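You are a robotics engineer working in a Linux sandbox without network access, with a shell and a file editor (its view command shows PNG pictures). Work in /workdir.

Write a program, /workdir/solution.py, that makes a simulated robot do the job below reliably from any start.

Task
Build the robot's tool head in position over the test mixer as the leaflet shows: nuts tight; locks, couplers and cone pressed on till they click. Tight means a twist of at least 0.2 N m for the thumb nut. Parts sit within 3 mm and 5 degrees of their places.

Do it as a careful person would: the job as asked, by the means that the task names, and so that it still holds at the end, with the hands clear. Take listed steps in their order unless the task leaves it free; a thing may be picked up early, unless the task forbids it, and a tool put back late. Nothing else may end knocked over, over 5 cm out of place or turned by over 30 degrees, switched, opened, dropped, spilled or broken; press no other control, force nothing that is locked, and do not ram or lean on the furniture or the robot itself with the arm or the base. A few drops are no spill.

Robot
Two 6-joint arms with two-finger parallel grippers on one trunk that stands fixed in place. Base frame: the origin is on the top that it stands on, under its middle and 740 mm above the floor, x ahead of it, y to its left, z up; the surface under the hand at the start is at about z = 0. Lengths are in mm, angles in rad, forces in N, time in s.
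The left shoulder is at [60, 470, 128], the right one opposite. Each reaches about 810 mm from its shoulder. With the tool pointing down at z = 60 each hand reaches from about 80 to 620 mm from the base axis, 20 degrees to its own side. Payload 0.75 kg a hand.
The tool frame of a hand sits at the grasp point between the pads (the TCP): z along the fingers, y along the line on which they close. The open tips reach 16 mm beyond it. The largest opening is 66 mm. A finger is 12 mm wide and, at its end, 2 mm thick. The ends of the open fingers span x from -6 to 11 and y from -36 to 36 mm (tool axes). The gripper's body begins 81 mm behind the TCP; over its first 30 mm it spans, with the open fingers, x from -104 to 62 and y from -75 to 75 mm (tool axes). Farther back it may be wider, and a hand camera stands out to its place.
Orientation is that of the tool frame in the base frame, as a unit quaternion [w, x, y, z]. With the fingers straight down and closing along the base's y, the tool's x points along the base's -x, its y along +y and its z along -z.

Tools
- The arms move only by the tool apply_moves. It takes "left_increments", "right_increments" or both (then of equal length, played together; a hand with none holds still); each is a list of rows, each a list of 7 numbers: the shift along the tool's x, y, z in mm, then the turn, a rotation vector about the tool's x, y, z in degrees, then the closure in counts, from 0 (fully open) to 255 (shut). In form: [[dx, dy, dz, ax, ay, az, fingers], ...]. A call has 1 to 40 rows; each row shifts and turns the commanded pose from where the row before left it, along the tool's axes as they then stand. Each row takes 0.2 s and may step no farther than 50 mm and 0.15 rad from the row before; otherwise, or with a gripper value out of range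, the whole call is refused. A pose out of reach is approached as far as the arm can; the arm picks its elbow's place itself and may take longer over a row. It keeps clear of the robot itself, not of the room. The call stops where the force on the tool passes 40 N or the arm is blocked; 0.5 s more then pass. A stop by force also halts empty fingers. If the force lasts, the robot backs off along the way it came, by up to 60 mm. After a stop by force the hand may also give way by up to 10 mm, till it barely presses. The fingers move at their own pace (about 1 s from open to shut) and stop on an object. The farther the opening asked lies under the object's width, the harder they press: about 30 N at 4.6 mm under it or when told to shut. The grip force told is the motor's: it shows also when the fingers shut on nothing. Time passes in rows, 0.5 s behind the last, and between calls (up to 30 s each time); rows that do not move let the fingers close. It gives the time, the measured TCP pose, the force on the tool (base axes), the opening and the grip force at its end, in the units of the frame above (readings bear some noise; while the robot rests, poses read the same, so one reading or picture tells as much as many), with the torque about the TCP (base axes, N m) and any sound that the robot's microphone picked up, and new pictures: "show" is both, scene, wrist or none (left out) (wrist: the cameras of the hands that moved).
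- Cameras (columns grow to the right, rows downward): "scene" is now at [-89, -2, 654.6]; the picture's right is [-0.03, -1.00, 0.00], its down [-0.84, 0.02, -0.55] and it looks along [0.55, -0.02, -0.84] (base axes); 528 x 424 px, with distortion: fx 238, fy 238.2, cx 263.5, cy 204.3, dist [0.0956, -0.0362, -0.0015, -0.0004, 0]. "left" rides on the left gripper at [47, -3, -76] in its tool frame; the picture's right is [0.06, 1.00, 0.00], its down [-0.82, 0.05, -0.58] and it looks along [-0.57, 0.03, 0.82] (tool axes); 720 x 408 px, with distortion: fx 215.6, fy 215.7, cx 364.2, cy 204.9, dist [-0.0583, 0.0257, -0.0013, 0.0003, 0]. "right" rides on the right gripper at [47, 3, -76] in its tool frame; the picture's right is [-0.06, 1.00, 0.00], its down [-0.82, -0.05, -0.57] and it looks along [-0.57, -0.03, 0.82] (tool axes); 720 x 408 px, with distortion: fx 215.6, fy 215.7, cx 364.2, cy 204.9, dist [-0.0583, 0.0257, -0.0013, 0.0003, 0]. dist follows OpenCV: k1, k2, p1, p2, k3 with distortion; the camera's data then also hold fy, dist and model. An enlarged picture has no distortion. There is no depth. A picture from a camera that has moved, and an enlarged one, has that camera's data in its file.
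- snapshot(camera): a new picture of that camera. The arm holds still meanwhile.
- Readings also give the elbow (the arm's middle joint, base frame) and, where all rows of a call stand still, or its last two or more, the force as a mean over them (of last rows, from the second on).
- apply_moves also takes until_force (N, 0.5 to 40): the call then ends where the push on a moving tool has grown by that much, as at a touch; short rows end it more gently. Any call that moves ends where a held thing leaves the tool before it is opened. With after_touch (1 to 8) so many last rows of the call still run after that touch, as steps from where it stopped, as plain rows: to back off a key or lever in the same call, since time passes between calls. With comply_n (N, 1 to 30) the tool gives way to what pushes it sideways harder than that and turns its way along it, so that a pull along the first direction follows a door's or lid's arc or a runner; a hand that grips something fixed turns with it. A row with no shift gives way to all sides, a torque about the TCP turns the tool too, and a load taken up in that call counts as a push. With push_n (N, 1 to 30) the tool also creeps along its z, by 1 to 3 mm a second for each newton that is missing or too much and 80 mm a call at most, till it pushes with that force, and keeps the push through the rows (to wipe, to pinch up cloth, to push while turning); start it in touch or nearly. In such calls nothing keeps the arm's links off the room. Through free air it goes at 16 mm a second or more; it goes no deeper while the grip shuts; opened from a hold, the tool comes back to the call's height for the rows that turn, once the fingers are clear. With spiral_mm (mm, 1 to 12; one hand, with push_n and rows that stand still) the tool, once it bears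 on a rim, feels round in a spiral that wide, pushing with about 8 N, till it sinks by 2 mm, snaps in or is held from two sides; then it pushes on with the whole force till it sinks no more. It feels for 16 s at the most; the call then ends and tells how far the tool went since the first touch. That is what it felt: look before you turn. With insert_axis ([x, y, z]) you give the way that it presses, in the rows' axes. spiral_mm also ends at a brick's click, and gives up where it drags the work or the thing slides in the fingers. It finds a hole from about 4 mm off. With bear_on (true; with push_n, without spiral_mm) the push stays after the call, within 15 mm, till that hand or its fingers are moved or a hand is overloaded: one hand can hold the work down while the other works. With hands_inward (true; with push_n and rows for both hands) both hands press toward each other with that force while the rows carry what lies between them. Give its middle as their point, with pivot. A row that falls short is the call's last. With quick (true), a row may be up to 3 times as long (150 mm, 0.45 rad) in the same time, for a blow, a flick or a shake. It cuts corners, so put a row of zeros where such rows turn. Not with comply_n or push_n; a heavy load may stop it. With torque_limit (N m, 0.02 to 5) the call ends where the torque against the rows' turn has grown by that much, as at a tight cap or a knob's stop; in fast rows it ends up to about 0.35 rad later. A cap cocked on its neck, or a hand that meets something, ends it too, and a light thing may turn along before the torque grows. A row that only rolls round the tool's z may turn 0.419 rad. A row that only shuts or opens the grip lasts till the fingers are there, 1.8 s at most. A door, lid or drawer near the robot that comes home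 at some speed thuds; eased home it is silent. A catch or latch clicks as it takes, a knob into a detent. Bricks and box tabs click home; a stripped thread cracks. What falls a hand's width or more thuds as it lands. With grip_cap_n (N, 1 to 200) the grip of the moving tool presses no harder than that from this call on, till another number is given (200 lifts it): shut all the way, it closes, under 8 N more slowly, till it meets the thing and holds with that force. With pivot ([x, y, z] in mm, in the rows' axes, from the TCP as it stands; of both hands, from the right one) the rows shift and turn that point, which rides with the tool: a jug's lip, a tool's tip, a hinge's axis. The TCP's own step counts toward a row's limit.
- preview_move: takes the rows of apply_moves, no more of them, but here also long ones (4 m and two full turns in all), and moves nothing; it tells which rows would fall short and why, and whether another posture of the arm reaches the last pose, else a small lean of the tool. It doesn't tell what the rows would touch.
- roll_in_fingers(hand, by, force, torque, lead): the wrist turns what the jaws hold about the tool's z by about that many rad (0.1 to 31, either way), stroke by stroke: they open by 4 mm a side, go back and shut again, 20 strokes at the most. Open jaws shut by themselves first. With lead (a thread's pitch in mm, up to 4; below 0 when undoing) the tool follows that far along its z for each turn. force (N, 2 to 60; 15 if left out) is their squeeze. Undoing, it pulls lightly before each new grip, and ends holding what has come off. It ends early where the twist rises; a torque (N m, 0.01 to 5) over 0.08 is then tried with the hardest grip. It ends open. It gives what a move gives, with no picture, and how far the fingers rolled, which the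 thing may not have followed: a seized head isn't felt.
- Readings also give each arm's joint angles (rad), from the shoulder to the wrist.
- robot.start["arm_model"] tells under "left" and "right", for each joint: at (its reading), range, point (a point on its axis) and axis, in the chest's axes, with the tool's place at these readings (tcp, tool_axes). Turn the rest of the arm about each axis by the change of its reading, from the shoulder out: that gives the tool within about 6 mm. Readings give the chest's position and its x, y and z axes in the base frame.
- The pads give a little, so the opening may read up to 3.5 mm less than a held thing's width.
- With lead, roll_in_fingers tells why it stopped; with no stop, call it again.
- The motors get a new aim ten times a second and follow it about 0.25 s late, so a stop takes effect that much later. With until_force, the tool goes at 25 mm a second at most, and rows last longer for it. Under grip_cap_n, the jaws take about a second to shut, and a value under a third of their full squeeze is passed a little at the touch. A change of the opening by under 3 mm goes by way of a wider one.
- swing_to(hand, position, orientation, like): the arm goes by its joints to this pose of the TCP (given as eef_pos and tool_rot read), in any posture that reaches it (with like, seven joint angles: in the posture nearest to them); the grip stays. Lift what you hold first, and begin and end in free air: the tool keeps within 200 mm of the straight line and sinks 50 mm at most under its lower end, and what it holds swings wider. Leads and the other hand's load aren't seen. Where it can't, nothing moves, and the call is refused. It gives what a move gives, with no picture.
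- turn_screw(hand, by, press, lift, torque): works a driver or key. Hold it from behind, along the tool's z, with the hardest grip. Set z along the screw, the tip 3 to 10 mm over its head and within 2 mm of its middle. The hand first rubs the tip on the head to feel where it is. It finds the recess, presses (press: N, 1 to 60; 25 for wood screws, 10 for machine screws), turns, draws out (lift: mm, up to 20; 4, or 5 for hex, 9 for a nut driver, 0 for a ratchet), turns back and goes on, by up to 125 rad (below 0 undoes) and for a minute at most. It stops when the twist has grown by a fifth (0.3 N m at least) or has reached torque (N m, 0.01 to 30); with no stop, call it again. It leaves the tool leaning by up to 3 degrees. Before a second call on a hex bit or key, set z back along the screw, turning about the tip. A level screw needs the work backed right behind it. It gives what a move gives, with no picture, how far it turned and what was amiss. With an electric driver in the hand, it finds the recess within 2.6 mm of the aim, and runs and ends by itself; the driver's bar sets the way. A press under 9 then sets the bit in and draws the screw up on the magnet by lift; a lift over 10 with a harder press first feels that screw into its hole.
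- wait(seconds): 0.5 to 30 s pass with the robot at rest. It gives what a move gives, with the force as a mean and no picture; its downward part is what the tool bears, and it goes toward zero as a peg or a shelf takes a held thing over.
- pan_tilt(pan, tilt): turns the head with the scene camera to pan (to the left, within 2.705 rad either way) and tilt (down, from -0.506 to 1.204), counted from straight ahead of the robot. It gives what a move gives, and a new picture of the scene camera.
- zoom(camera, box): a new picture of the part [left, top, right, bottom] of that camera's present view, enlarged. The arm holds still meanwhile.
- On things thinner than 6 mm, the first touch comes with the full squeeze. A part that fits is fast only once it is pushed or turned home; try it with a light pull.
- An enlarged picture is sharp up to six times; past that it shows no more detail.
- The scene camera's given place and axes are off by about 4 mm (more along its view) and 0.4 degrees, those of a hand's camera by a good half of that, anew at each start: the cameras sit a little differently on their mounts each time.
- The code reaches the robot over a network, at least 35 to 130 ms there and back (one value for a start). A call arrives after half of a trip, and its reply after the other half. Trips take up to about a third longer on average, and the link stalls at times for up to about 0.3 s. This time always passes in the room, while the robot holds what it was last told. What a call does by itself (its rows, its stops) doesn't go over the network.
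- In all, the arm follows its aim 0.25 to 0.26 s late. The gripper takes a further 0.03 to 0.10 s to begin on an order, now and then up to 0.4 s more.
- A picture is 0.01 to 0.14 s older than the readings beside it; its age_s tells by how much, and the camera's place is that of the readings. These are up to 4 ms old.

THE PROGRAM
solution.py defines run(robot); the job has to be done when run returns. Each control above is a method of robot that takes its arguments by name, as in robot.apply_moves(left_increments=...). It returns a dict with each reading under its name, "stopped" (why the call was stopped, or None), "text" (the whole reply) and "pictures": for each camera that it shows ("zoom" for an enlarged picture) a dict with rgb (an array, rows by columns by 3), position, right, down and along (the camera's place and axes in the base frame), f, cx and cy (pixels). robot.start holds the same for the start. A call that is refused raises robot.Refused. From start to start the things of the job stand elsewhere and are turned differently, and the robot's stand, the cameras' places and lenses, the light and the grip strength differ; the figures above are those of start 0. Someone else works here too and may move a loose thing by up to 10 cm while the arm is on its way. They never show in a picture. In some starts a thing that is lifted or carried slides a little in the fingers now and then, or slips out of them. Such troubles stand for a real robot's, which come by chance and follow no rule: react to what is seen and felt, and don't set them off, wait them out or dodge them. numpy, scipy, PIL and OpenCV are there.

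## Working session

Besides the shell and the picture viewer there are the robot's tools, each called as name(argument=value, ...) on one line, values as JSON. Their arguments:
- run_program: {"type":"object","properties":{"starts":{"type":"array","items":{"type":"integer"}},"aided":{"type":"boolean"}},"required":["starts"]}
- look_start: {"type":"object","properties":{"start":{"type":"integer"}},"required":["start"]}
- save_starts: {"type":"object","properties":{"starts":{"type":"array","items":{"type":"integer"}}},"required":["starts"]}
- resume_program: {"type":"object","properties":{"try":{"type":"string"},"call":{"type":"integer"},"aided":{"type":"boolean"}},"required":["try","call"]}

Start 0 reads:
clock: 0.0
left_eef_pos: [325.4, 140.8, 262.9]
left_tool_rot: [-0.004, 0.001, 1.0, 0.004]
left_wrist_force: [-0.5, 0.0, -0.3]
left_wrist_torque: [0.0, -0.02, 0.0]
left_gripper_width: 66.0
left_finger_force: 0.0
left_joint angles: [0.89, 0.244, 0.0, 1.133, 0.003, 1.775, 0.888]
left_elbow: [143.3, 369.8, 403.7]
right_eef_pos: [317.1, -157.9, 263.7]
right_tool_rot: [-0.004, 0.0, 1.0, -0.004]
right_wrist_force: [0.3, 0.1, 0.0]
right_wrist_torque: [-0.01, 0.06, 0.02]
right_gripper_width: 66.1
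right_finger_force: 0.0
right_joint angles: [0.881, 0.175, 0.0, 1.227, 0.0, 1.751, 0.88]
right_elbow: [131.1, -383.4, 410.3]
chest position: [-0.1, 0.1, 127.9]
chest axes: [[1.0, 0.0, 0.0], [0.0, 1.0, 0.0], [0.0, 0.0, 1.0]]
head pan, tilt: [-0.028, 0.99]
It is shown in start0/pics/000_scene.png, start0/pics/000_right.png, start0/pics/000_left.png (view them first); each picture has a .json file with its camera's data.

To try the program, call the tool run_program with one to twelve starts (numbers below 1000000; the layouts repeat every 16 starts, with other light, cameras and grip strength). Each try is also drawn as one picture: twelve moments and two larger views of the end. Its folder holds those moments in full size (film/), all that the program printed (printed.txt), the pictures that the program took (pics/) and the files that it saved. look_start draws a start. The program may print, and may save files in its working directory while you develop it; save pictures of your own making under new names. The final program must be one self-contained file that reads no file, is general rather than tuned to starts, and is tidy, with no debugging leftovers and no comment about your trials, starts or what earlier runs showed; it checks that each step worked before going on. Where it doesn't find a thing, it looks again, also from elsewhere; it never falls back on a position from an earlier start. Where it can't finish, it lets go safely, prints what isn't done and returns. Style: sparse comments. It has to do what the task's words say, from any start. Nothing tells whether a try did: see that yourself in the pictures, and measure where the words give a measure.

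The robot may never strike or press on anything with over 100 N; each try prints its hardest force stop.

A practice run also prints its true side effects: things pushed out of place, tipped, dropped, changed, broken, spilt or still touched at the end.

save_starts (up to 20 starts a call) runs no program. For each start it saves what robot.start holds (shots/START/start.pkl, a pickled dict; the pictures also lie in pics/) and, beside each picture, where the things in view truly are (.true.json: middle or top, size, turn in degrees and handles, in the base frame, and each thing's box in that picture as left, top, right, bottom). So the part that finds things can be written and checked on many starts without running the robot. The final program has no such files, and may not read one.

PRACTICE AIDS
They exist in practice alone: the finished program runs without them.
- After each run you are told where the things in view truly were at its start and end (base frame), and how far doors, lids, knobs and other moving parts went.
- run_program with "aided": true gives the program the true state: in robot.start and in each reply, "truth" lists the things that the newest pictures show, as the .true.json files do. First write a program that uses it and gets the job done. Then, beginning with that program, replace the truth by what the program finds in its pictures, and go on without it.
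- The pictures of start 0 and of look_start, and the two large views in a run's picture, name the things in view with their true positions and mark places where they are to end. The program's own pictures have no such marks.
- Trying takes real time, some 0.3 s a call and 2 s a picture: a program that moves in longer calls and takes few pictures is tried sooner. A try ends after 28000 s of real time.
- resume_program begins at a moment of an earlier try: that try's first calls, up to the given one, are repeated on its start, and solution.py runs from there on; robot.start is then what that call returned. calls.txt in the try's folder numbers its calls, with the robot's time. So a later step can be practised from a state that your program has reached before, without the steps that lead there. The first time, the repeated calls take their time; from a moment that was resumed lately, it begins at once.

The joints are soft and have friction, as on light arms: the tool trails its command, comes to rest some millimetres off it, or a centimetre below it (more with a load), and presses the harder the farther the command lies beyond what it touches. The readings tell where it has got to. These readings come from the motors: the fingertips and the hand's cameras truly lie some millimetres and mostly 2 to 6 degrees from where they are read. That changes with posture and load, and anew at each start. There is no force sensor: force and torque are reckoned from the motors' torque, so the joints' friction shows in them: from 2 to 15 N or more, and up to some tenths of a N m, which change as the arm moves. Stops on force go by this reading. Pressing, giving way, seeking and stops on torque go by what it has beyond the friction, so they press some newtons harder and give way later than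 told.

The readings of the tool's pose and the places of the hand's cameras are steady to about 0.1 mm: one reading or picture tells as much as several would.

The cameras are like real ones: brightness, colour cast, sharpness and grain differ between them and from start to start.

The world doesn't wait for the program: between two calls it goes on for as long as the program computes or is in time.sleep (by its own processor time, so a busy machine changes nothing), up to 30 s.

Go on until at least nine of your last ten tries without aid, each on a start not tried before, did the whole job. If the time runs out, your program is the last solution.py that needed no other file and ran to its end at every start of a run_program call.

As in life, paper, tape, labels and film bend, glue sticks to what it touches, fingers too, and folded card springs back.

```bash
cd /workdir; ls -laR . | head -50; cat start0/pics/*.json
```

```text
.:
total 16
drwxr-xr-x  4 agent agent 4096 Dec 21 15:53 .
drwxr-xr-x 22 root  root  4096 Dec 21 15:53 ..
drwxr-xr-x  2 agent agent 4096 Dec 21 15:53 pics
drwxr-xr-x  3 agent agent 4096 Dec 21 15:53 start0

./pics:
total 8
drwxr-xr-x 2 agent agent 4096 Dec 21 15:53 .
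drwxr-xr-x 4 agent agent 4096 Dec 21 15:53 ..

./start0:
total 12
drwxr-xr-x 3 agent agent 4096 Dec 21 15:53 .
drwxr-xr-x 4 agent agent 4096 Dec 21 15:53 ..
drwxr-xr-x 2 agent agent 4096 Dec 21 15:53 pics

./start0/pics:
total 984
drwxr-xr-x 2 agent agent   4096 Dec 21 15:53 .
drwxr-xr-x 3 agent agent   4096 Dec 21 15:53 ..
-rw-r--r-- 1 agent agent    273 Jan  1  1970 000_left.json
-rw-r--r-- 1 agent agent 338428 Jan  1  1970 000_left.png
-rw-r--r-- 1 agent agent    273 Jan  1  1970 000_right.json
-rw-r--r-- 1 agent agent 350540 Jan  1  1970 000_right.png
-rw-r--r-- 1 agent agent    275 Jan  1  1970 000_scene.json
-rw-r--r-- 1 agent agent 291778 Jan  1  1970 000_scene.png
{"position": [278.6, 139.5, 339.3], "right": [-0.0585, 0.9983, 0.0076], "down": [0.8215, 0.0437, 0.5685], "along": [0.5673, 0.0396, -0.8226], "f": 215.6, "cx": 364.2, "cy": 204.9, "fy": 215.7, "dist": [-0.0583, 0.0257, -0.0013, 0.0003, 0], "model": "radial", "age_s": 0.11}{"position": [270.6, -154.5, 339.7], "right": [0.059, 0.9982, -0.0078], "down": [0.8204, -0.044, 0.57], "along": [0.5686, -0.0401, -0.8217], "f": 215.6, "cx": 364.2, "cy": 204.9, "fy": 215.7, "dist": [-0.0583, 0.0257, -0.0013, 0.0003, 0], "model": "radial", "age_s": 0.101}{"position": [-89.0, -2.0, 654.6], "right": [-0.0283, -0.9996, 0.0], "down": [-0.8351, 0.0237, -0.5496], "along": [0.5493, -0.0156, -0.8354], "f": 238.0, "cx": 263.5, "cy": 204.3, "fy": 238.2, "dist": [0.0956, -0.0362, -0.0015, -0.0004, 0], "model": "radial", "age_s": 0.124}
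```

View /workdir/start0/pics/000_scene.png

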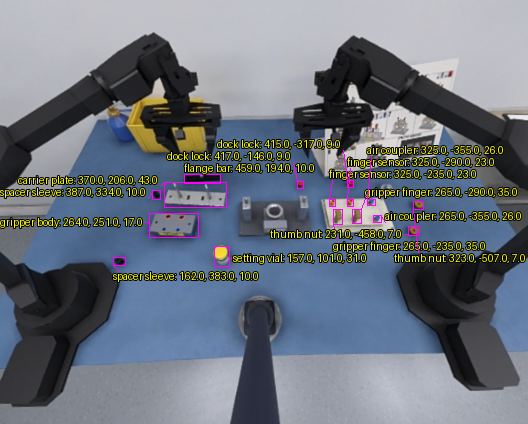

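View /workdir/start0/pics/000_left.png

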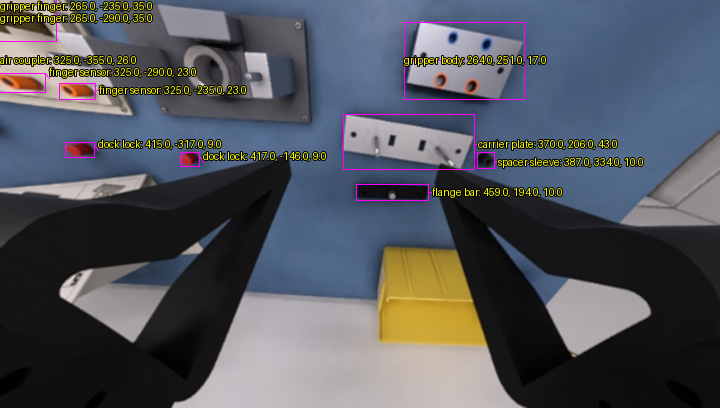

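View /workdir/start0/pics/000_right.png

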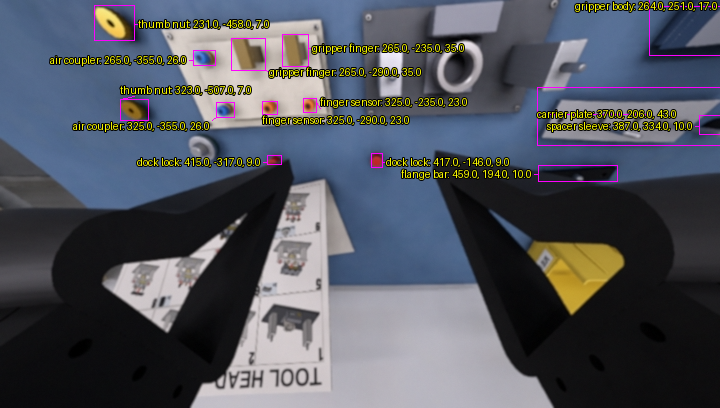

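save_starts(starts=[0,1,2,3,4,5,6,7,8,9,10,11,12,13,14,15])

```text
shots/0: start.pkl, pics/000_scene.true.json, pics/000_right.true.json, pics/000_left.true.json
shots/1: start.pkl, pics/000_scene.true.json, pics/000_right.true.json, pics/000_left.true.json
shots/2: start.pkl, pics/000_scene.true.json, pics/000_right.true.json, pics/000_left.true.json
shots/3: start.pkl, pics/000_scene.true.json, pics/000_right.true.json, pics/000_left.true.json
shots/4: start.pkl, pics/000_scene.true.json, pics/000_right.true.json, pics/000_left.true.json
shots/5: start.pkl, pics/000_scene.true.json, pics/000_right.true.json, pics/000_left.true.json
shots/6: start.pkl, pics/000_scene.true.json, pics/000_right.true.json, pics/000_left.true.json
shots/7: start.pkl, pics/000_scene.true.json, pics/000_right.true.json, pics/000_left.true.json
shots/8: start.pkl, pics/000_scene.true.json, pics/000_right.true.json, pics/000_left.true.json
shots/9: start.pkl, pics/000_scene.true.json, pics/000_right.true.json, pics/000_left.true.json
shots/10: start.pkl, pics/000_scene.true.json, pics/000_right.true.json, pics/000_left.true.json
shots/11: start.pkl, pics/000_scene.true.json, pics/000_right.true.json, pics/000_left.true.json
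shots/12: start.pkl, pics/000_scene.true.json, pics/000_right.true.json, pics/000_left.true.json
shots/13: start.pkl, pics/000_scene.true.json, pics/000_right.true.json, pics/000_left.true.json
shots/14: start.pkl, pics/000_scene.true.json, pics/000_right.true.json, pics/000_left.true.json
shots/15: start.pkl, pics/000_scene.true.json, pics/000_right.true.json, pics/000_left.true.json
```

look_start(start=1)

```text
clock: 0.0
left_eef_pos: [343.7, 88.1, 262.5]
left_tool_rot: [-0.003, 0.001, 1.0, 0.005]
left_wrist_force: [-0.1, 0.8, -1.5]
left_wrist_torque: [-0.02, -0.03, -0.02]
left_gripper_width: 66.1
left_finger_force: 0.0
left_joint angles: [0.932, 0.496, 0.0, 0.74, 0.0, 1.918, 0.93]
left_elbow: [178.5, 312.7, 363.0]
right_eef_pos: [298.2, -191.1, 264.3]
right_tool_rot: [-0.003, -0.002, 1.0, -0.002]
right_wrist_force: [1.1, -0.2, -0.3]
right_wrist_torque: [0.02, -0.01, 0.0]
right_gripper_width: 66.1
right_finger_force: 0.0
right_joint angles: [0.862, 0.038, 0.0, 1.403, 0.002, 1.709, 0.859]
right_elbow: [109.2, -419.9, 426.8]
chest position: [-0.2, 0.1, 128.1]
chest axes: [[1.0, 0.0, 0.0], [0.0, 1.0, 0.0], [0.0, 0.0, 1.0]]
head pan, tilt: [-0.269, 1.119]
pictures: runs/002_start1/pics/000_scene.png, runs/002_start1/pics/000_right.png, runs/002_start1/pics/000_left.png
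```

```bash
cd /workdir; cat shots/0/pics/000_scene.true.json; echo; python3 -c "
import pickle
d=pickle.load(open('shots/0/start.pkl','rb'))
for k,v in d.items():
    if k=='pictures':
        for c,p in v.items(): print(c,{kk:(vv.shape if kk=='rgb' else vv) for kk,vv in p.items()})
    else: print(k,repr(v))
"; nproc; free -g; python3 -c "import cv2,scipy,numpy,sys;print(cv2.__version__,scipy.__version__,numpy.__version__,sys.version)"; pip list 2>/dev/null
```

```text
{"time_s": 0.0, "things": [{"name": "setting vial", "centre": [157.0, 101.0, 31.0], "size": [35.0, 35.0, 62.0], "yaw": -98.0, "tilt": 0, "foot_top_z": [0.0, 62.0], "box": [214, 246, 229, 266]}, {"name": "carrier plate", "centre": [370.0, 206.0, 43.0], "size": [192.0, 52.0, 86.0], "yaw": -95.0, "tilt": 0, "foot_top_z": [0.0, 86.0], "box": [164, 182, 226, 207]}, {"name": "gripper finger", "centre": [265.0, -235.0, 35.0], "size": [14.0, 28.0, 57.0], "yaw": -90.0, "tilt": 0, "foot_top_z": [6.0, 63.0], "box": [333, 209, 342, 224]}, {"name": "gripper finger", "centre": [265.0, -290.0, 35.0], "size": [14.0, 28.0, 57.0], "yaw": -90.0, "tilt": 0, "foot_top_z": [6.0, 63.0], "box": [352, 209, 361, 223]}, {"name": "gripper body", "centre": [264.0, 251.0, 17.0], "size": [120.0, 60.0, 34.0], "yaw": -95.0, "tilt": 0, "foot_top_z": [0.0, 34.0], "box": [149, 213, 198, 237]}, {"name": "finger sensor", "centre": [325.0, -235.0, 23.0], "size": [14.0, 14.0, 33.0], "yaw": -90.0, "tilt": 0, "foot_top_z": [6.0, 39.0], "box": [329, 199, 335, 206]}, {"name": "spacer sleeve", "centre": [162.0, 383.0, 10.0], "size": [18.0, 18.0, 20.0], "yaw": -127.0, "tilt": 0, "foot_top_z": [0.0, 20.0], "box": [113, 257, 125, 265]}, {"name": "finger sensor", "centre": [325.0, -290.0, 23.0], "size": [14.0, 14.0, 33.0], "yaw": -90.0, "tilt": 0, "foot_top_z":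 [6.0, 39.0], "box": [347, 199, 353, 206]}, {"name": "spacer sleeve", "centre": [387.0, 334.0, 10.0], "size": [18.0, 18.0, 20.0], "yaw": -66.0, "tilt": 0, "foot_top_z": [0.0, 20.0], "box": [152, 190, 160, 199]}, {"name": "flange bar", "centre": [459.0, 194.0, 10.0], "size": [124.0, 24.0, 20.0], "yaw": -88.0, "tilt": 0, "foot_top_z": [0.0, 20.0], "box": [184, 174, 220, 183]}, {"name": "air coupler", "centre": [265.0, -355.0, 26.0], "size": [15.0, 15.0, 27.0], "yaw": -90.0, "tilt": 0, "foot_top_z": [12.0, 39.0], "box": [373, 215, 381, 222]}, {"name": "thumb nut", "centre": [231.0, -458.0, 7.0], "size": [27.0, 27.0, 14.0], "yaw": -99.0, "tilt": 0, "foot_top_z": [0.0, 14.0], "box": [408, 226, 419, 235]}, {"name": "dock lock", "centre": [417.0, -146.0, 9.0], "size": [18.0, 18.0, 18.0], "yaw": -73.0, "tilt": 0, "foot_top_z": [0.0, 18.0], "box": [297, 181, 303, 188]}, {"name": "air coupler", "centre": [325.0, -355.0, 26.0], "size": [15.0, 15.0, 27.0], "yaw": -90.0, "tilt": 0, "foot_top_z": [12.0, 39.0], "box": [367, 199, 375, 205]}, {"name": "thumb nut", "centre": [323.0, -507.0, 7.0], "size": [27.0, 27.0, 14.0], "yaw": -100.0, "tilt": 0, "foot_top_z": [0.0, 14.0], "box": [413, 201, 423, 209]}, {"name": "dock lock", "centre": [415.0, -317.0, 9.0], "size": [18.0, 18.0, 18.0], "yaw": -114.0, "tilt": 0, "foot_top_z": [0.0, 18.0], "box": [347, 180, 353, 187]}]}
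stopped None
text 'clock: 0.0\nleft_eef_pos: [325.4, 140.8, 262.9]\nleft_tool_rot: [-0.004, 0.001, 1.0, 0.004]\nleft_wrist_force: [-0.5, 0.0, -0.3]\nleft_wrist_torque: [0.0, -0.02, 0.0]\nleft_gripper_width: 66.0\nleft_finger_force: 0.0\nleft_joint angles: [0.89, 0.244, 0.0, 1.133, 0.003, 1.775, 0.888]\nleft_elbow: [143.3, 369.8, 403.7]\nright_eef_pos: [317.1, -157.9, 263.7]\nright_tool_rot: [-0.004, 0.0, 1.0, -0.004]\nright_wrist_force: [0.3, 0.1, 0.0]\nright_wrist_torque: [-0.01, 0.06, 0.02]\nright_gripper_width: 66.1\nright_finger_force: 0.0\nright_joint angles: [0.881, 0.175, 0.0, 1.227, 0.0, 1.751, 0.88]\nright_elbow: [131.1, -383.4, 410.3]\nchest position: [-0.1, 0.1, 127.9]\nchest axes: [[1.0, 0.0, 0.0], [0.0, 1.0, 0.0], [0.0, 0.0, 1.0]]\nhead pan, tilt: [-0.028, 0.99]'
clock 0.0
left_eef_pos [325.4, 140.8, 262.9]
left_tool_rot [-0.004, 0.001, 1.0, 0.004]
left_wrist_force [-0.5, 0.0, -0.3]
left_wrist_torque [0.0, -0.02, 0.0]
left_gripper_width 66.0
left_finger_force 0.0
left_joint angles [0.89, 0.244, 0.0, 1.133, 0.003, 1.775, 0.888]
left_elbow [143.3, 369.8, 403.7]
right_eef_pos [317.1, -157.9, 263.7]
right_tool_rot [-0.004, 0.0, 1.0, -0.004]
right_wrist_force [0.3, 0.1, 0.0]
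right_wrist_torque [-0.01, 0.06, 0.02]
right_gripper_width 66.1
right_finger_force 0.0
right_joint angles [0.881, 0.175, 0.0, 1.227, 0.0, 1.751, 0.88]
right_elbow [131.1, -383.4, 410.3]
chest position [-0.1, 0.1, 127.9]
chest axes [[1.0, 0.0, 0.0], [0.0, 1.0, 0.0], [0.0, 0.0, 1.0]]
head pan, tilt [-0.028, 0.99]
scene {'position': array([-89. ,  -2. , 654.6]), 'right': array([-0.0283, -0.9996,  0.    ]), 'down': array([-0.8351,  0.0237, -0.5496]), 'along': array([ 0.5493, -0.0156, -0.8354]), 'f': 238.0, 'cx': 263.5, 'cy': 204.3, 'fy': 238.2, 'dist': array([ 0.0956, -0.0362, -0.0015, -0.0004,  0.    ]), 'model': 'radial', 'age_s': 0.124, 'rgb': (424, 528, 3)}
right {'position': array([ 270.6, -154.5,  339.7]), 'right': array([ 0.059 ,  0.9982, -0.0078]), 'down': array([ 0.8204, -0.044 ,  0.57  ]), 'along': array([ 0.5686, -0.0401, -0.8217]), 'f': 215.6, 'cx': 364.2, 'cy': 204.9, 'fy': 215.7, 'dist': array([-0.0583,  0.0257, -0.0013,  0.0003,  0.    ]), 'model': 'radial', 'age_s': 0.101, 'rgb': (408, 720, 3)}
left {'position': array([278.6, 139.5, 339.3]), 'right': array([-0.0585,  0.9983,  0.0076]), 'down': array([0.8215, 0.0437, 0.5685]), 'along': array([ 0.5673,  0.0396, -0.8226]), 'f': 215.6, 'cx': 364.2, 'cy': 204.9, 'fy': 215.7, 'dist': array([-0.0583,  0.0257, -0.0013,  0.0003,  0.    ]), 'model': 'radial', 'age_s': 0.11, 'rgb': (408, 720, 3)}
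arm_model {'left': {'at': [0.89047, 0.24435, 0.0, 1.13237, 0.00349, 1.77552, 0.88872], 'range': [[-3.05433, 3.05433], [-1.81514, 1.22173], [0.0, 0.0], [0.03491, 3.10669], [-3.05433, 3.05433], [-1.8326, 2.19911], [-3.05433, 3.05433]], 'point': [[60.0, 470.0, -48.0], [60.0, 470.0, 0.0], [60.0, 470.0, 0.0], [142.0, 368.7, 276.7], [265.4, 216.1, 315.3], [327.2, 139.8, 334.6], [326.2, 140.5, 229.8]], 'axis': [[0.0, 0.0, -1.0], [0.7774, 0.629, 0.0], [0.0, 0.0, 0.0], [0.7774, 0.629, 0.0], [-0.6172, 0.7628, -0.1928], [0.7778, 0.6285, -0.0034], [0.0094, -0.0062, 0.9999]], 'slides': [False, False, False, False, False, False, False], 'tcp': [325.4, 141.0, 134.8], 'tool_axes': [[-1.0, 0.0017, 0.0086], [0.0018, 1.0, 0.0062], [-0.0086, 0.0062, -0.9999]]}, 'right': {'at': [0.88174, 0.17506, 0.0, 1.22679, 0.00087, 1.75091, 0.88034], 'range': [[-3.05433, 3.05433], [-1.81514, 1.22173], [0.0, 0.0], [0.03491, 3.10669], [-3.05433, 3.05433], [-1.8326, 2.19911], [-3.05433, 3.05433]], 'point': [[60.0, -470.0, -48.0], [60.0, -470.0, 0.0], [60.0, -470.0, 0.0], [130.5, -384.4, 285.1], [255.9, -232.2, 318.7], [318.6, -156.1, 335.5], [317.7, -157.0, 230.7]], 'axis': [[0.0, 0.0, 1.0], [-0.7718, 0.6358, 0.0], [0.0, 0.0, 0.0], [-0.7718, 0.6358, 0.0], [0.6268, 0.7609, 0.1681], [-0.7719, 0.6357, 0.0008], [-0.0078, -0.0082, -0.9999]], 'slides': [False, False, False, False, False, False, False], 'tcp': [317.1, -157.8, 135.8], 'tool_axes': [[-1.0, -0.0007, 0.007], [-0.0008, 1.0, -0.0082], [-0.007, -0.0082, -0.9999]]}}
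2
               total        used        free      shared  buff/cache   available
Mem:               3           0           3           0           0           3
Swap:              0           0           0
4.12.0 1.16.1 2.3.5 3.13.15 (main, Aug  5 2026, 12:25:43) [GCC 15.3.0]
```

View /workdir/runs/002_start1/pics/000_scene.png

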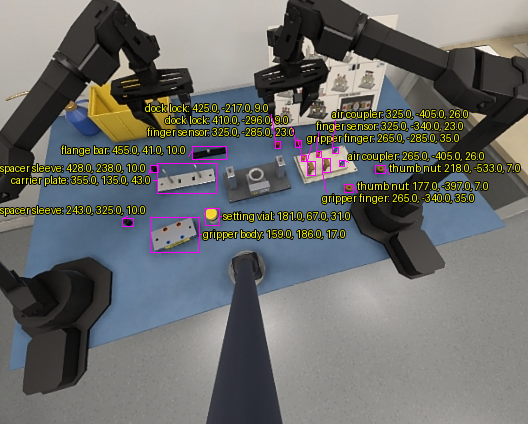

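```bash
cd /workdir; mkdir -p dev; cat > solution.py <<'EOF'
import numpy as np
from scipy.spatial.transform import Rotation as Rot
from PIL import Image

def qR(q): return Rot.from_quat([q[1],q[2],q[3],q[0]]).as_matrix()
def run(robot):
    s=robot.start
    # move both arms aside
    L=[[0,40,-5,0,0,0,0]]*5; R=[[20,-45,-5,0,0,0,0]]*5+[[10,-45,0,0,0,0,0]]*3
    L=L+[[0,0,0,0,0,0,0]]*3
    r=robot.apply_moves(left_increments=L,right_increments=R,show='both')
    print(r['text'])
    r=robot.pan_tilt(pan=-0.4,tilt=0.6)
    print(r['text'])
    r=robot.zoom(camera='scene',box=[180,110,360,290])
    print(r['text'], {k:v for k,v in r['pictures']['zoom'].items() if k!='rgb'}, r['pictures']['zoom']['rgb'].shape)
    r=robot.pan_tilt(pan=0,tilt=1.0)
    for b in ([220,170,320,250],[140,165,240,245],[310,165,430,245],[180,220,268,290]):
        r=robot.zoom(camera='scene',box=b)
        print(r['text'], {k:v for k,v in r['pictures']['zoom'].items() if k!='rgb'}, r['pictures']['zoom']['rgb'].shape)
EOF
```

```text
(no output)
```

run_program(starts=[0], aided=true)

```text
start 0: the program ran to its end; ended at 5 s after 8 calls; force stops 0; side effects: none; picture: runs/003_start0/film.png
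truly, at the start (base frame, mm): setting vial middle [157.0, 101.0, 31.0], turned -98.0 degrees; carrier plate middle [370.0, 206.0, 43.0], turned -95.0 degrees; gripper finger middle [265.0, -235.0, 35.0], turned -90.0 degrees; gripper finger middle [265.0, -290.0, 35.0], turned -90.0 degrees; gripper body middle [264.0, 251.0, 17.0], turned -95.0 degrees; finger sensor middle [325.0, -235.0, 23.0], turned -90.0 degrees; spacer sleeve middle [162.0, 383.0, 10.0], turned -127.0 degrees; finger sensor middle [325.0, -290.0, 23.0], turned -90.0 degrees; spacer sleeve middle [387.0, 334.0, 10.0], turned -66.0 degrees; flange bar middle [459.0, 194.0, 10.0], turned -88.0 degrees; air coupler middle [265.0, -355.0, 26.0], turned -90.0 degrees; thumb nut middle [231.0, -458.0, 7.0], turned -99.0 degrees; dock lock middle [417.0, -146.0, 9.0], turned -73.0 degrees; air coupler middle [325.0, -355.0, 26.0], turned -90.0 degrees; thumb nut middle [323.0, -507.0, 7.0], turned -100.0 degrees; dock lock middle [415.0, -317.0, 9.0], turned -114.0 degrees
truly, at the end (base frame, mm): setting vial middle [157.0, 101.0, 31.0], turned -98.0 degrees; carrier plate middle [370.0, 206.0, 43.0], turned -95.0 degrees; gripper finger middle [265.0, -235.0, 35.0], turned -90.0 degrees; gripper finger middle [265.0, -290.0, 35.0], turned -90.0 degrees; gripper body middle [264.0, 251.0, 17.0], turned -95.0 degrees; finger sensor middle [325.0, -235.0, 23.0], turned -90.0 degrees; spacer sleeve middle [162.0, 383.0, 10.0], turned -127.0 degrees; finger sensor middle [325.0, -290.0, 23.0], turned -90.0 degrees; spacer sleeve middle [387.0, 334.0, 10.0], turned -66.0 degrees; flange bar middle [459.0, 194.0, 10.0], turned -88.0 degrees; air coupler middle [265.0, -355.0, 26.0], turned -90.0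 degrees; thumb nut middle [231.0, -458.0, 7.0], turned -99.0 degrees; dock lock middle [417.0, -146.0, 9.0], turned -73.0 degrees; air coupler middle [325.0, -355.0, 26.0], turned -90.0 degrees; thumb nut middle [323.0, -507.0, 7.0], turned -100.0 degrees; dock lock middle [415.0, -317.0, 9.0], turned -114.0 degrees
of: [3.491, -2.618]
right joints allow a turn about the tool's z of: [3.316, -2.618]
chest position: [-0.1, 0.1, 127.9]
chest axes: [[1.0, 0.0, 0.0], [0.0, 1.0, 0.0], [0.0, 0.0, 1.0]]
head pan, tilt: [-0.028, 0.99]
clock: 3.6
left_eef_pos: [329.0, 339.7, 285.7]
left_tool_rot: [-0.007, 0.002, 1.0, 0.0]
left_wrist_force: [8.6, -5.9, 5.1]
left_wrist_torque: [-0.04, -0.3, 0.0]
left_gripper_width: 66.0
left_finger_force: 0.2
left_joint angles: [0.447, -0.176, 0.0, 1.574, 0.005, 1.758, 0.445]
left_elbow: [64.0, 466.8, 434.1]
right_eef_pos: [188.4, -520.3, 290.5]
right_tool_rot: [-0.003, 0.0, 1.0, 0.004]
right_wrist_force: [7.1, -1.5, 5.0]
right_wrist_torque: [-0.21, -0.21, -0.06]
right_gripper_width: 66.1
right_finger_force: 0.1
right_joint angles: [-0.38, -0.693, 0.0, 1.948, 0.007, 1.895, -0.379]
right_elbow: [-74.1, -415.5, 395.0]
chest position: [-0.1, 0.1, 127.9]
chest axes: [[1.0, 0.0, 0.0], [0.0, 1.0, 0.0], [0.0, 0.0, 1.0]]
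head pan, tilt: [-0.4, 0.599]
2.39 times; it has an f, cx and cy of its own {'position': array([-77.6, -34.8, 686.2]), 'right': array([-0.3897, -0.9209,  0.    ]), 'down': array([-0.5192,  0.2197, -0.8259]), 'along': array([ 0.7606, -0.3219, -0.5638]), 'f': 569.5, 'cx': 248.9, 'cy': 222.0, 'age_s': 0.116} (425, 528, 3)
5.31 times; it has an f, cx and cy of its own {'position': array([-89.7,  -0. , 653.7]), 'right': array([-7.e-04, -1.e+00,  0.e+00]), 'down': array([-8.417e-01,  6.000e-04, -5.400e-01]), 'along': array([ 5.400e-01, -4.000e-04, -8.417e-01]), 'f': 1262.6, 'cx': 229.9, 'cy': 182.1, 'age_s': 0.101} (425, 528, 3)
5.34 times; it has an f, cx and cy of its own {'position': array([-89.7,  -0. , 653.7]), 'right': array([-6.e-04, -1.e+00,  0.e+00]), 'down': array([-8.417e-01,  5.000e-04, -5.399e-01]), 'along': array([ 5.399e-01, -3.000e-04, -8.417e-01]), 'f': 1269.8, 'cx': 648.4, 'cy': 208.5, 'age_s': 0.118} (425, 528, 3)
4.61 times; it has an f, cx and cy of its own {'position': array([-89.7,  -0. , 653.7]), 'right': array([-6.e-04, -1.e+00,  0.e+00]), 'down': array([-8.417e-01,  5.000e-04, -5.399e-01]), 'along': array([ 5.399e-01, -3.000e-04, -8.417e-01]), 'f': 1096.4, 'cx': -213.0, 'cy': 209.1, 'age_s': 0.101} (425, 528, 3)
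6.07 times; it has an f, cx and cy of its own {'position': array([-89.7,  -0. , 653.7]), 'right': array([-6.e-04, -1.e+00,  0.e+00]), 'down': array([-8.417e-01,  5.000e-04, -5.399e-01]), 'along': array([ 5.399e-01, -3.000e-04, -8.417e-01]), 'f': 1444.4, 'cx': 500.8, 'cy': -92.1, 'age_s': 0.117} (425, 528, 3)
```

```bash
cd /workdir; ls -R runs/003_start0; cat runs/003_start0/calls.txt; head -40 runs/003_start0/printed.txt
```

```text
runs/003_start0:
calls.txt
film
film.png
pics
printed.txt
solution.py

runs/003_start0/film:
00_0s.png
01_0s.png
02_2s.png
03_2s.png
04_2s.png
05_4s.png
06_4s.png
07_5s.png
08_5s.png
09_5s.png
10_5s.png
11_5s.png

runs/003_start0/pics:
000_left.json
000_left.png
000_right.json
000_right.png
000_scene.json
000_scene.png
001_left.json
001_left.png
001_right.json
001_right.png
001_scene.json
001_scene.png
002_scene.json
002_scene.png
003_zoom.json
003_zoom.png
004_scene.json
004_scene.png
005_zoom.json
005_zoom.png
006_zoom.json
006_zoom.png
007_zoom.json
007_zoom.png
008_zoom.json
008_zoom.png
1 2.2 s apply_moves
2 3.6 s pan_tilt
3 3.6 s zoom
4 5.0 s pan_tilt
5 5.0 s zoom
6 5.1 s zoom
7 5.1 s zoom
8 5.2 s zoom
clock: 2.2
left_eef_pos: [329.2, 339.5, 285.8]
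left_tool_rot: [-0.006, 0.002, 1.0, 0.0]
left_wrist_force: [8.8, -6.2, 6.1]
left_wrist_torque: [-0.1, -0.34, 0.04]
left_gripper_width: 66.0
left_finger_force: 0.1
left_joint angles: [0.447, -0.176, 0.0, 1.573, 0.005, 1.758, 0.445]
left_elbow: [66.6, 466.9, 432.8]
right_eef_pos: [189.5, -518.3, 290.7]
right_tool_rot: [-0.002, -0.003, 1.0, 0.003]
right_wrist_force: [6.5, -3.5, 6.8]
right_wrist_torque: [-0.16, -0.24, -0.02]
right_gripper_width: 66.1
right_finger_force: 0.1
right_joint angles: [-0.365, -0.691, 0.0, 1.946, 0.005, 1.894, -0.37]
right_elbow: [-74.7, -417.0, 396.5]
left joints allow a turn about the tool's z of: [3.491, -2.618]
right joints allow a turn about the tool's z of: [3.316, -2.618]
chest position: [-0.1, 0.1, 127.9]
chest axes: [[1.0, 0.0, 0.0], [0.0, 1.0, 0.0], [0.0, 0.0, 1.0]]
head pan, tilt: [-0.028, 0.99]
clock: 3.6
left_eef_pos: [329.0, 339.7, 285.7]
left_tool_rot: [-0.007, 0.002, 1.0, 0.0]
left_wrist_force: [8.6, -5.9, 5.1]
left_wrist_torque: [-0.04, -0.3, 0.0]
left_gripper_width: 66.0
left_finger_force: 0.2
left_joint angles: [0.447, -0.176, 0.0, 1.574, 0.005, 1.758, 0.445]
left_elbow: [64.0, 466.8, 434.1]
right_eef_pos: [188.4, -520.3, 290.5]
right_tool_rot: [-0.003, 0.0, 1.0, 0.004]
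right_wrist_force: [7.1, -1.5, 5.0]
right_wrist_torque: [-0.21, -0.21, -0.06]
right_gripper_width: 66.1
right_finger_force: 0.1
right_joint angles: [-0.38, -0.693, 0.0, 1.948, 0.007, 1.895, -0.379]
right_elbow: [-74.1, -415.5, 395.0]
chest position: [-0.1, 0.1, 127.9]
```

View /workdir/runs/003_start0/film.png

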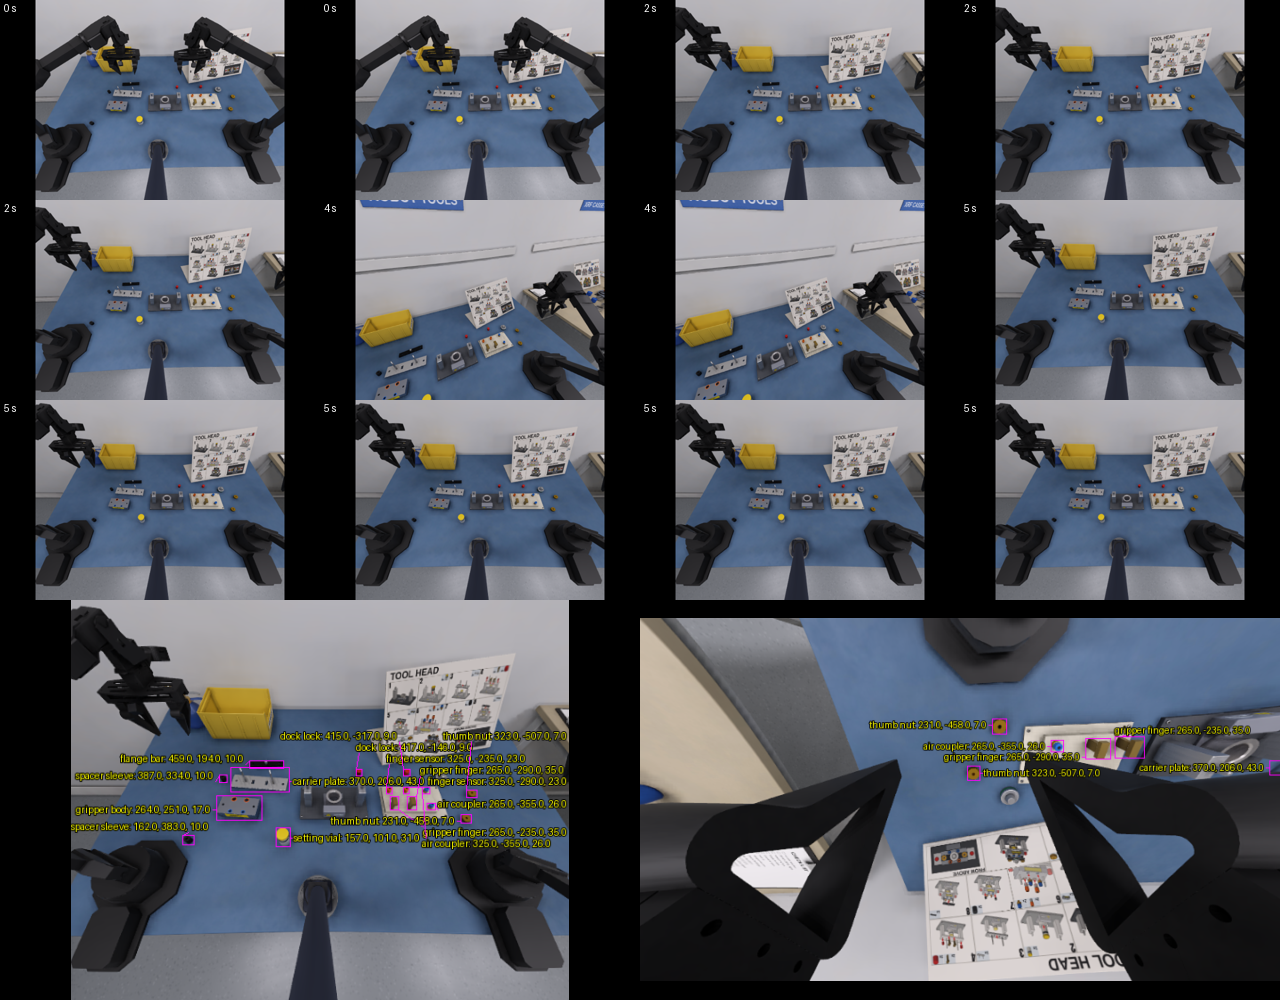

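View /workdir/runs/003_start0/pics/003_zoom.png

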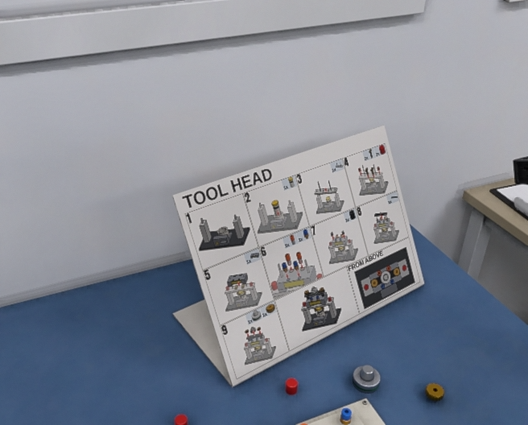

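```bash
cd /workdir; cat > dev/mont.py <<'EOF'
import sys
from PIL import Image, ImageDraw
def mont(files,out,cols=2,scale=1.0):
    ims=[Image.open(f).convert('RGB') for f in files]
    ims=[i.resize((int(i.width*scale),int(i.height*scale)),Image.LANCZOS) for i in ims]
    w=max(i.width for i in ims);h=max(i.height for i in ims)
    rows=(len(ims)+cols-1)//cols
    M=Image.new('RGB',(w*cols,h*rows))
    for k,i in enumerate(ims):
        M.paste(i,(k%cols*w,k//cols*h))
        ImageDraw.Draw(M).text((k%cols*w+3,k//cols*h+3),files[k].split('/')[-1],fill=(0,255,0))
    M.save(out)
if __name__=='__main__':
    mont(sys.argv[4:],sys.argv[1],int(sys.argv[2]),float(sys.argv[3]))
EOF
python3 dev/mont.py dev/m.png 2 1.5 runs/003_start0/pics/00[5-8]_zoom.png
```

```text
(no output)
```

View /workdir/dev/m.png

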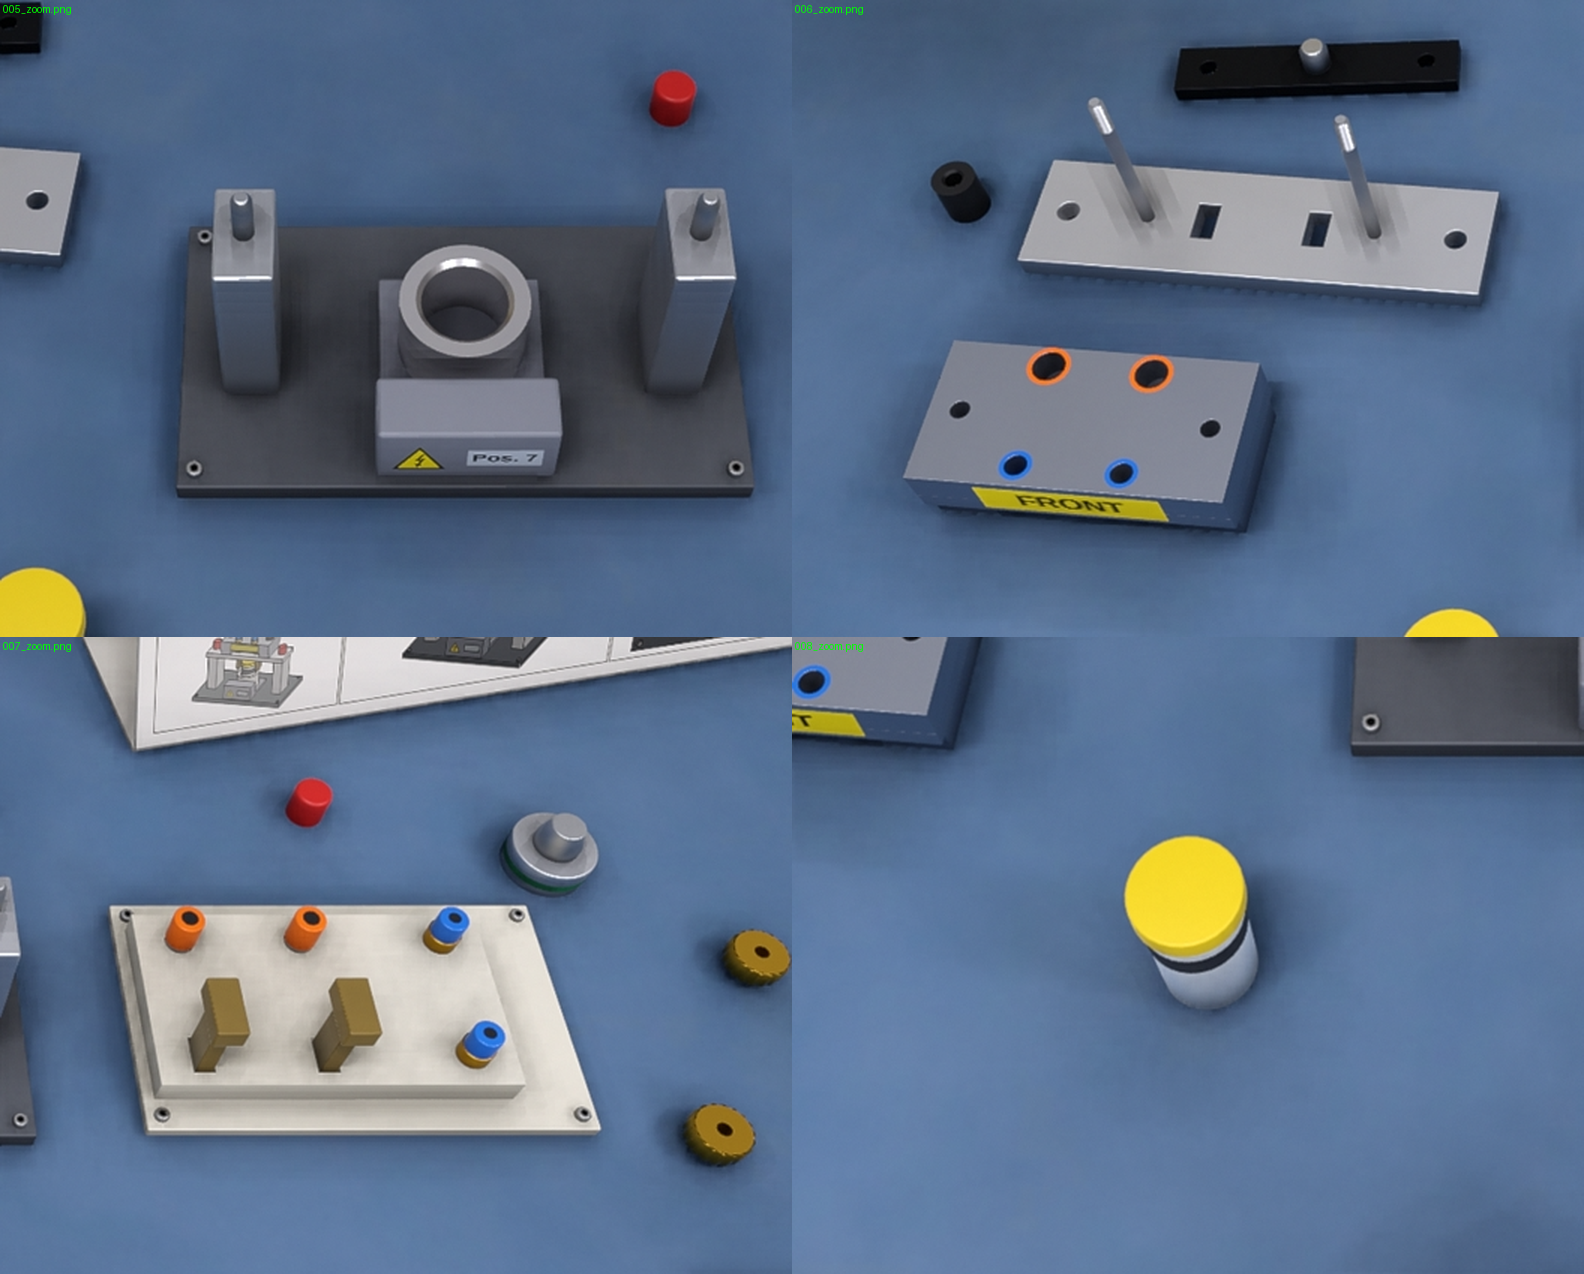

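```bash
cd /workdir; cat > solution.py <<'EOF'
import numpy as np
from scipy.spatial.transform import Rotation as Rot
from PIL import Image

def qR(q): return Rot.from_quat([q[1],q[2],q[3],q[0]]).as_matrix()
def Rq(R):
    q=Rot.from_matrix(R).as_quat(); return [q[3],q[0],q[1],q[2]]
DOWN=np.diag([-1.,1,-1])
def run(robot):
    s=robot.start
    R=Rot.from_euler('z',-8,degrees=True).as_matrix()@Rot.from_euler('y',-52,degrees=True).as_matrix()@DOWN
    cam=np.array([300,-350,230.])
    p=cam-R@np.array([47,3,-76.])
    r=robot.swing_to(hand='right',position=list(p),orientation=Rq(R))
    print(p,r['text'])
    r=robot.snapshot(camera='right')
    for y in (0,55,110,165):
        for x in (220,310,400):
            r=robot.zoom(camera='right',box=[x,y,x+120,y+68])
EOF
```

```text
(no output)
```

run_program(starts=[0], aided=true)

```text
start 0: the program ran to its end; ended at 3 s after 14 calls; force stops 0; side effects: none; picture: runs/004_start0/film.png
truly, at the start (base frame, mm): setting vial middle [157.0, 101.0, 31.0], turned -98.0 degrees; carrier plate middle [370.0, 206.0, 43.0], turned -95.0 degrees; gripper finger middle [265.0, -235.0, 35.0], turned -90.0 degrees; gripper finger middle [265.0, -290.0, 35.0], turned -90.0 degrees; gripper body middle [264.0, 251.0, 17.0], turned -95.0 degrees; finger sensor middle [325.0, -235.0, 23.0], turned -90.0 degrees; spacer sleeve middle [162.0, 383.0, 10.0], turned -127.0 degrees; finger sensor middle [325.0, -290.0, 23.0], turned -90.0 degrees; spacer sleeve middle [387.0, 334.0, 10.0], turned -66.0 degrees; flange bar middle [459.0, 194.0, 10.0], turned -88.0 degrees; air coupler middle [265.0, -355.0, 26.0], turned -90.0 degrees; thumb nut middle [231.0, -458.0, 7.0], turned -99.0 degrees;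 dock lock middle [417.0, -146.0, 9.0], turned -73.0 degrees; air coupler middle [325.0, -355.0, 26.0], turned -90.0 degrees; thumb nut middle [323.0, -507.0, 7.0], turned -100.0 degrees; dock lock middle [415.0, -317.0, 9.0], turned -114.0 degrees
truly, at the end (base frame, mm): setting vial middle [157.0, 101.0, 31.0], turned -98.0 degrees; carrier plate middle [370.0, 206.0, 43.0], turned -95.0 degrees; gripper finger middle [265.0, -235.0, 35.0], turned -90.0 degrees; gripper finger middle [265.0, -290.0, 35.0], turned -90.0 degrees; gripper body middle [264.0, 251.0, 17.0], turned -95.0 degrees; finger sensor middle [325.0, -235.0, 23.0], turned -90.0 degrees; spacer sleeve middle [162.0, 383.0, 10.0], turned -127.0 degrees; finger sensor middle [325.0, -290.0, 23.0], turned -90.0 degrees; spacer sleeve middle [387.0, 334.0, 10.0], turned -66.0 degrees; flange bar middle [459.0, 194.0, 10.0], turned -88.0 degrees; air coupler middle [265.0, -355.0, 26.0], turned -90.0 degrees; thumb nut middle [231.0, -458.0, 7.0], turned -99.0 degrees; dock lock middle [417.0, -146.0, 9.0], turned -73.0 degrees; air coupler middle [325.0, -355.0, 26.0], turned -90.0 degrees; thumb nut middle [323.0, -507.0, 7.0], turned -100.0 degrees; dock lock middle [415.0, -317.0, 9.0], turned -114.0 degrees
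[ 387.54294943 -365.3328419   220.24623329] clock: 2.0
left_eef_pos: [325.6, 140.6, 262.6]
left_tool_rot: [-0.003, 0.001, 1.0, 0.003]
left_wrist_force: [5.1, -6.5, 5.1]
left_wrist_torque: [0.15, 0.21, 0.01]
left_gripper_width: 66.0
left_finger_force: 0.1
left_joint angles: [0.89, 0.244, 0.0, 1.134, 0.003, 1.773, 0.888]
left_elbow: [143.3, 369.8, 403.7]
right_eef_pos: [388.9, -363.3, 211.6]
right_tool_rot: [0.425, 0.059, 0.902, -0.038]
right_wrist_force: [7.2, 8.3, 3.4]
right_wrist_torque: [-0.1, 0.17, -0.22]
right_gripper_width: 66.1
right_finger_force: 0.0
right_joint angles: [0.637, -0.417, 0.0, 2.285, -0.885, 0.791, 1.258]
right_elbow: [5.5, -509.3, 425.5]
chest position: [-0.1, 0.1, 127.9]
chest axes: [[1.0, 0.0, 0.0], [0.0, 1.0, 0.0], [0.0, 0.0, 1.0]]
head pan, tilt: [-0.028, 0.99]
```

```bash
cd /workdir; ls runs/004_start0/pics; python3 dev/mont.py dev/m.png 3 0.8 runs/004_start0/pics/*_zoom.png
```

```text
000_left.json
000_left.png
000_right.json
000_right.png
000_scene.json
000_scene.png
002_right.json
002_right.png
003_zoom.json
003_zoom.png
004_zoom.json
004_zoom.png
005_zoom.json
005_zoom.png
006_zoom.json
006_zoom.png
007_zoom.json
007_zoom.png
008_zoom.json
008_zoom.png
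009_zoom.json
009_zoom.png
010_zoom.json
010_zoom.png
011_zoom.json
011_zoom.png
012_zoom.json
012_zoom.png
013_zoom.json
013_zoom.png
014_zoom.json
014_zoom.png
```

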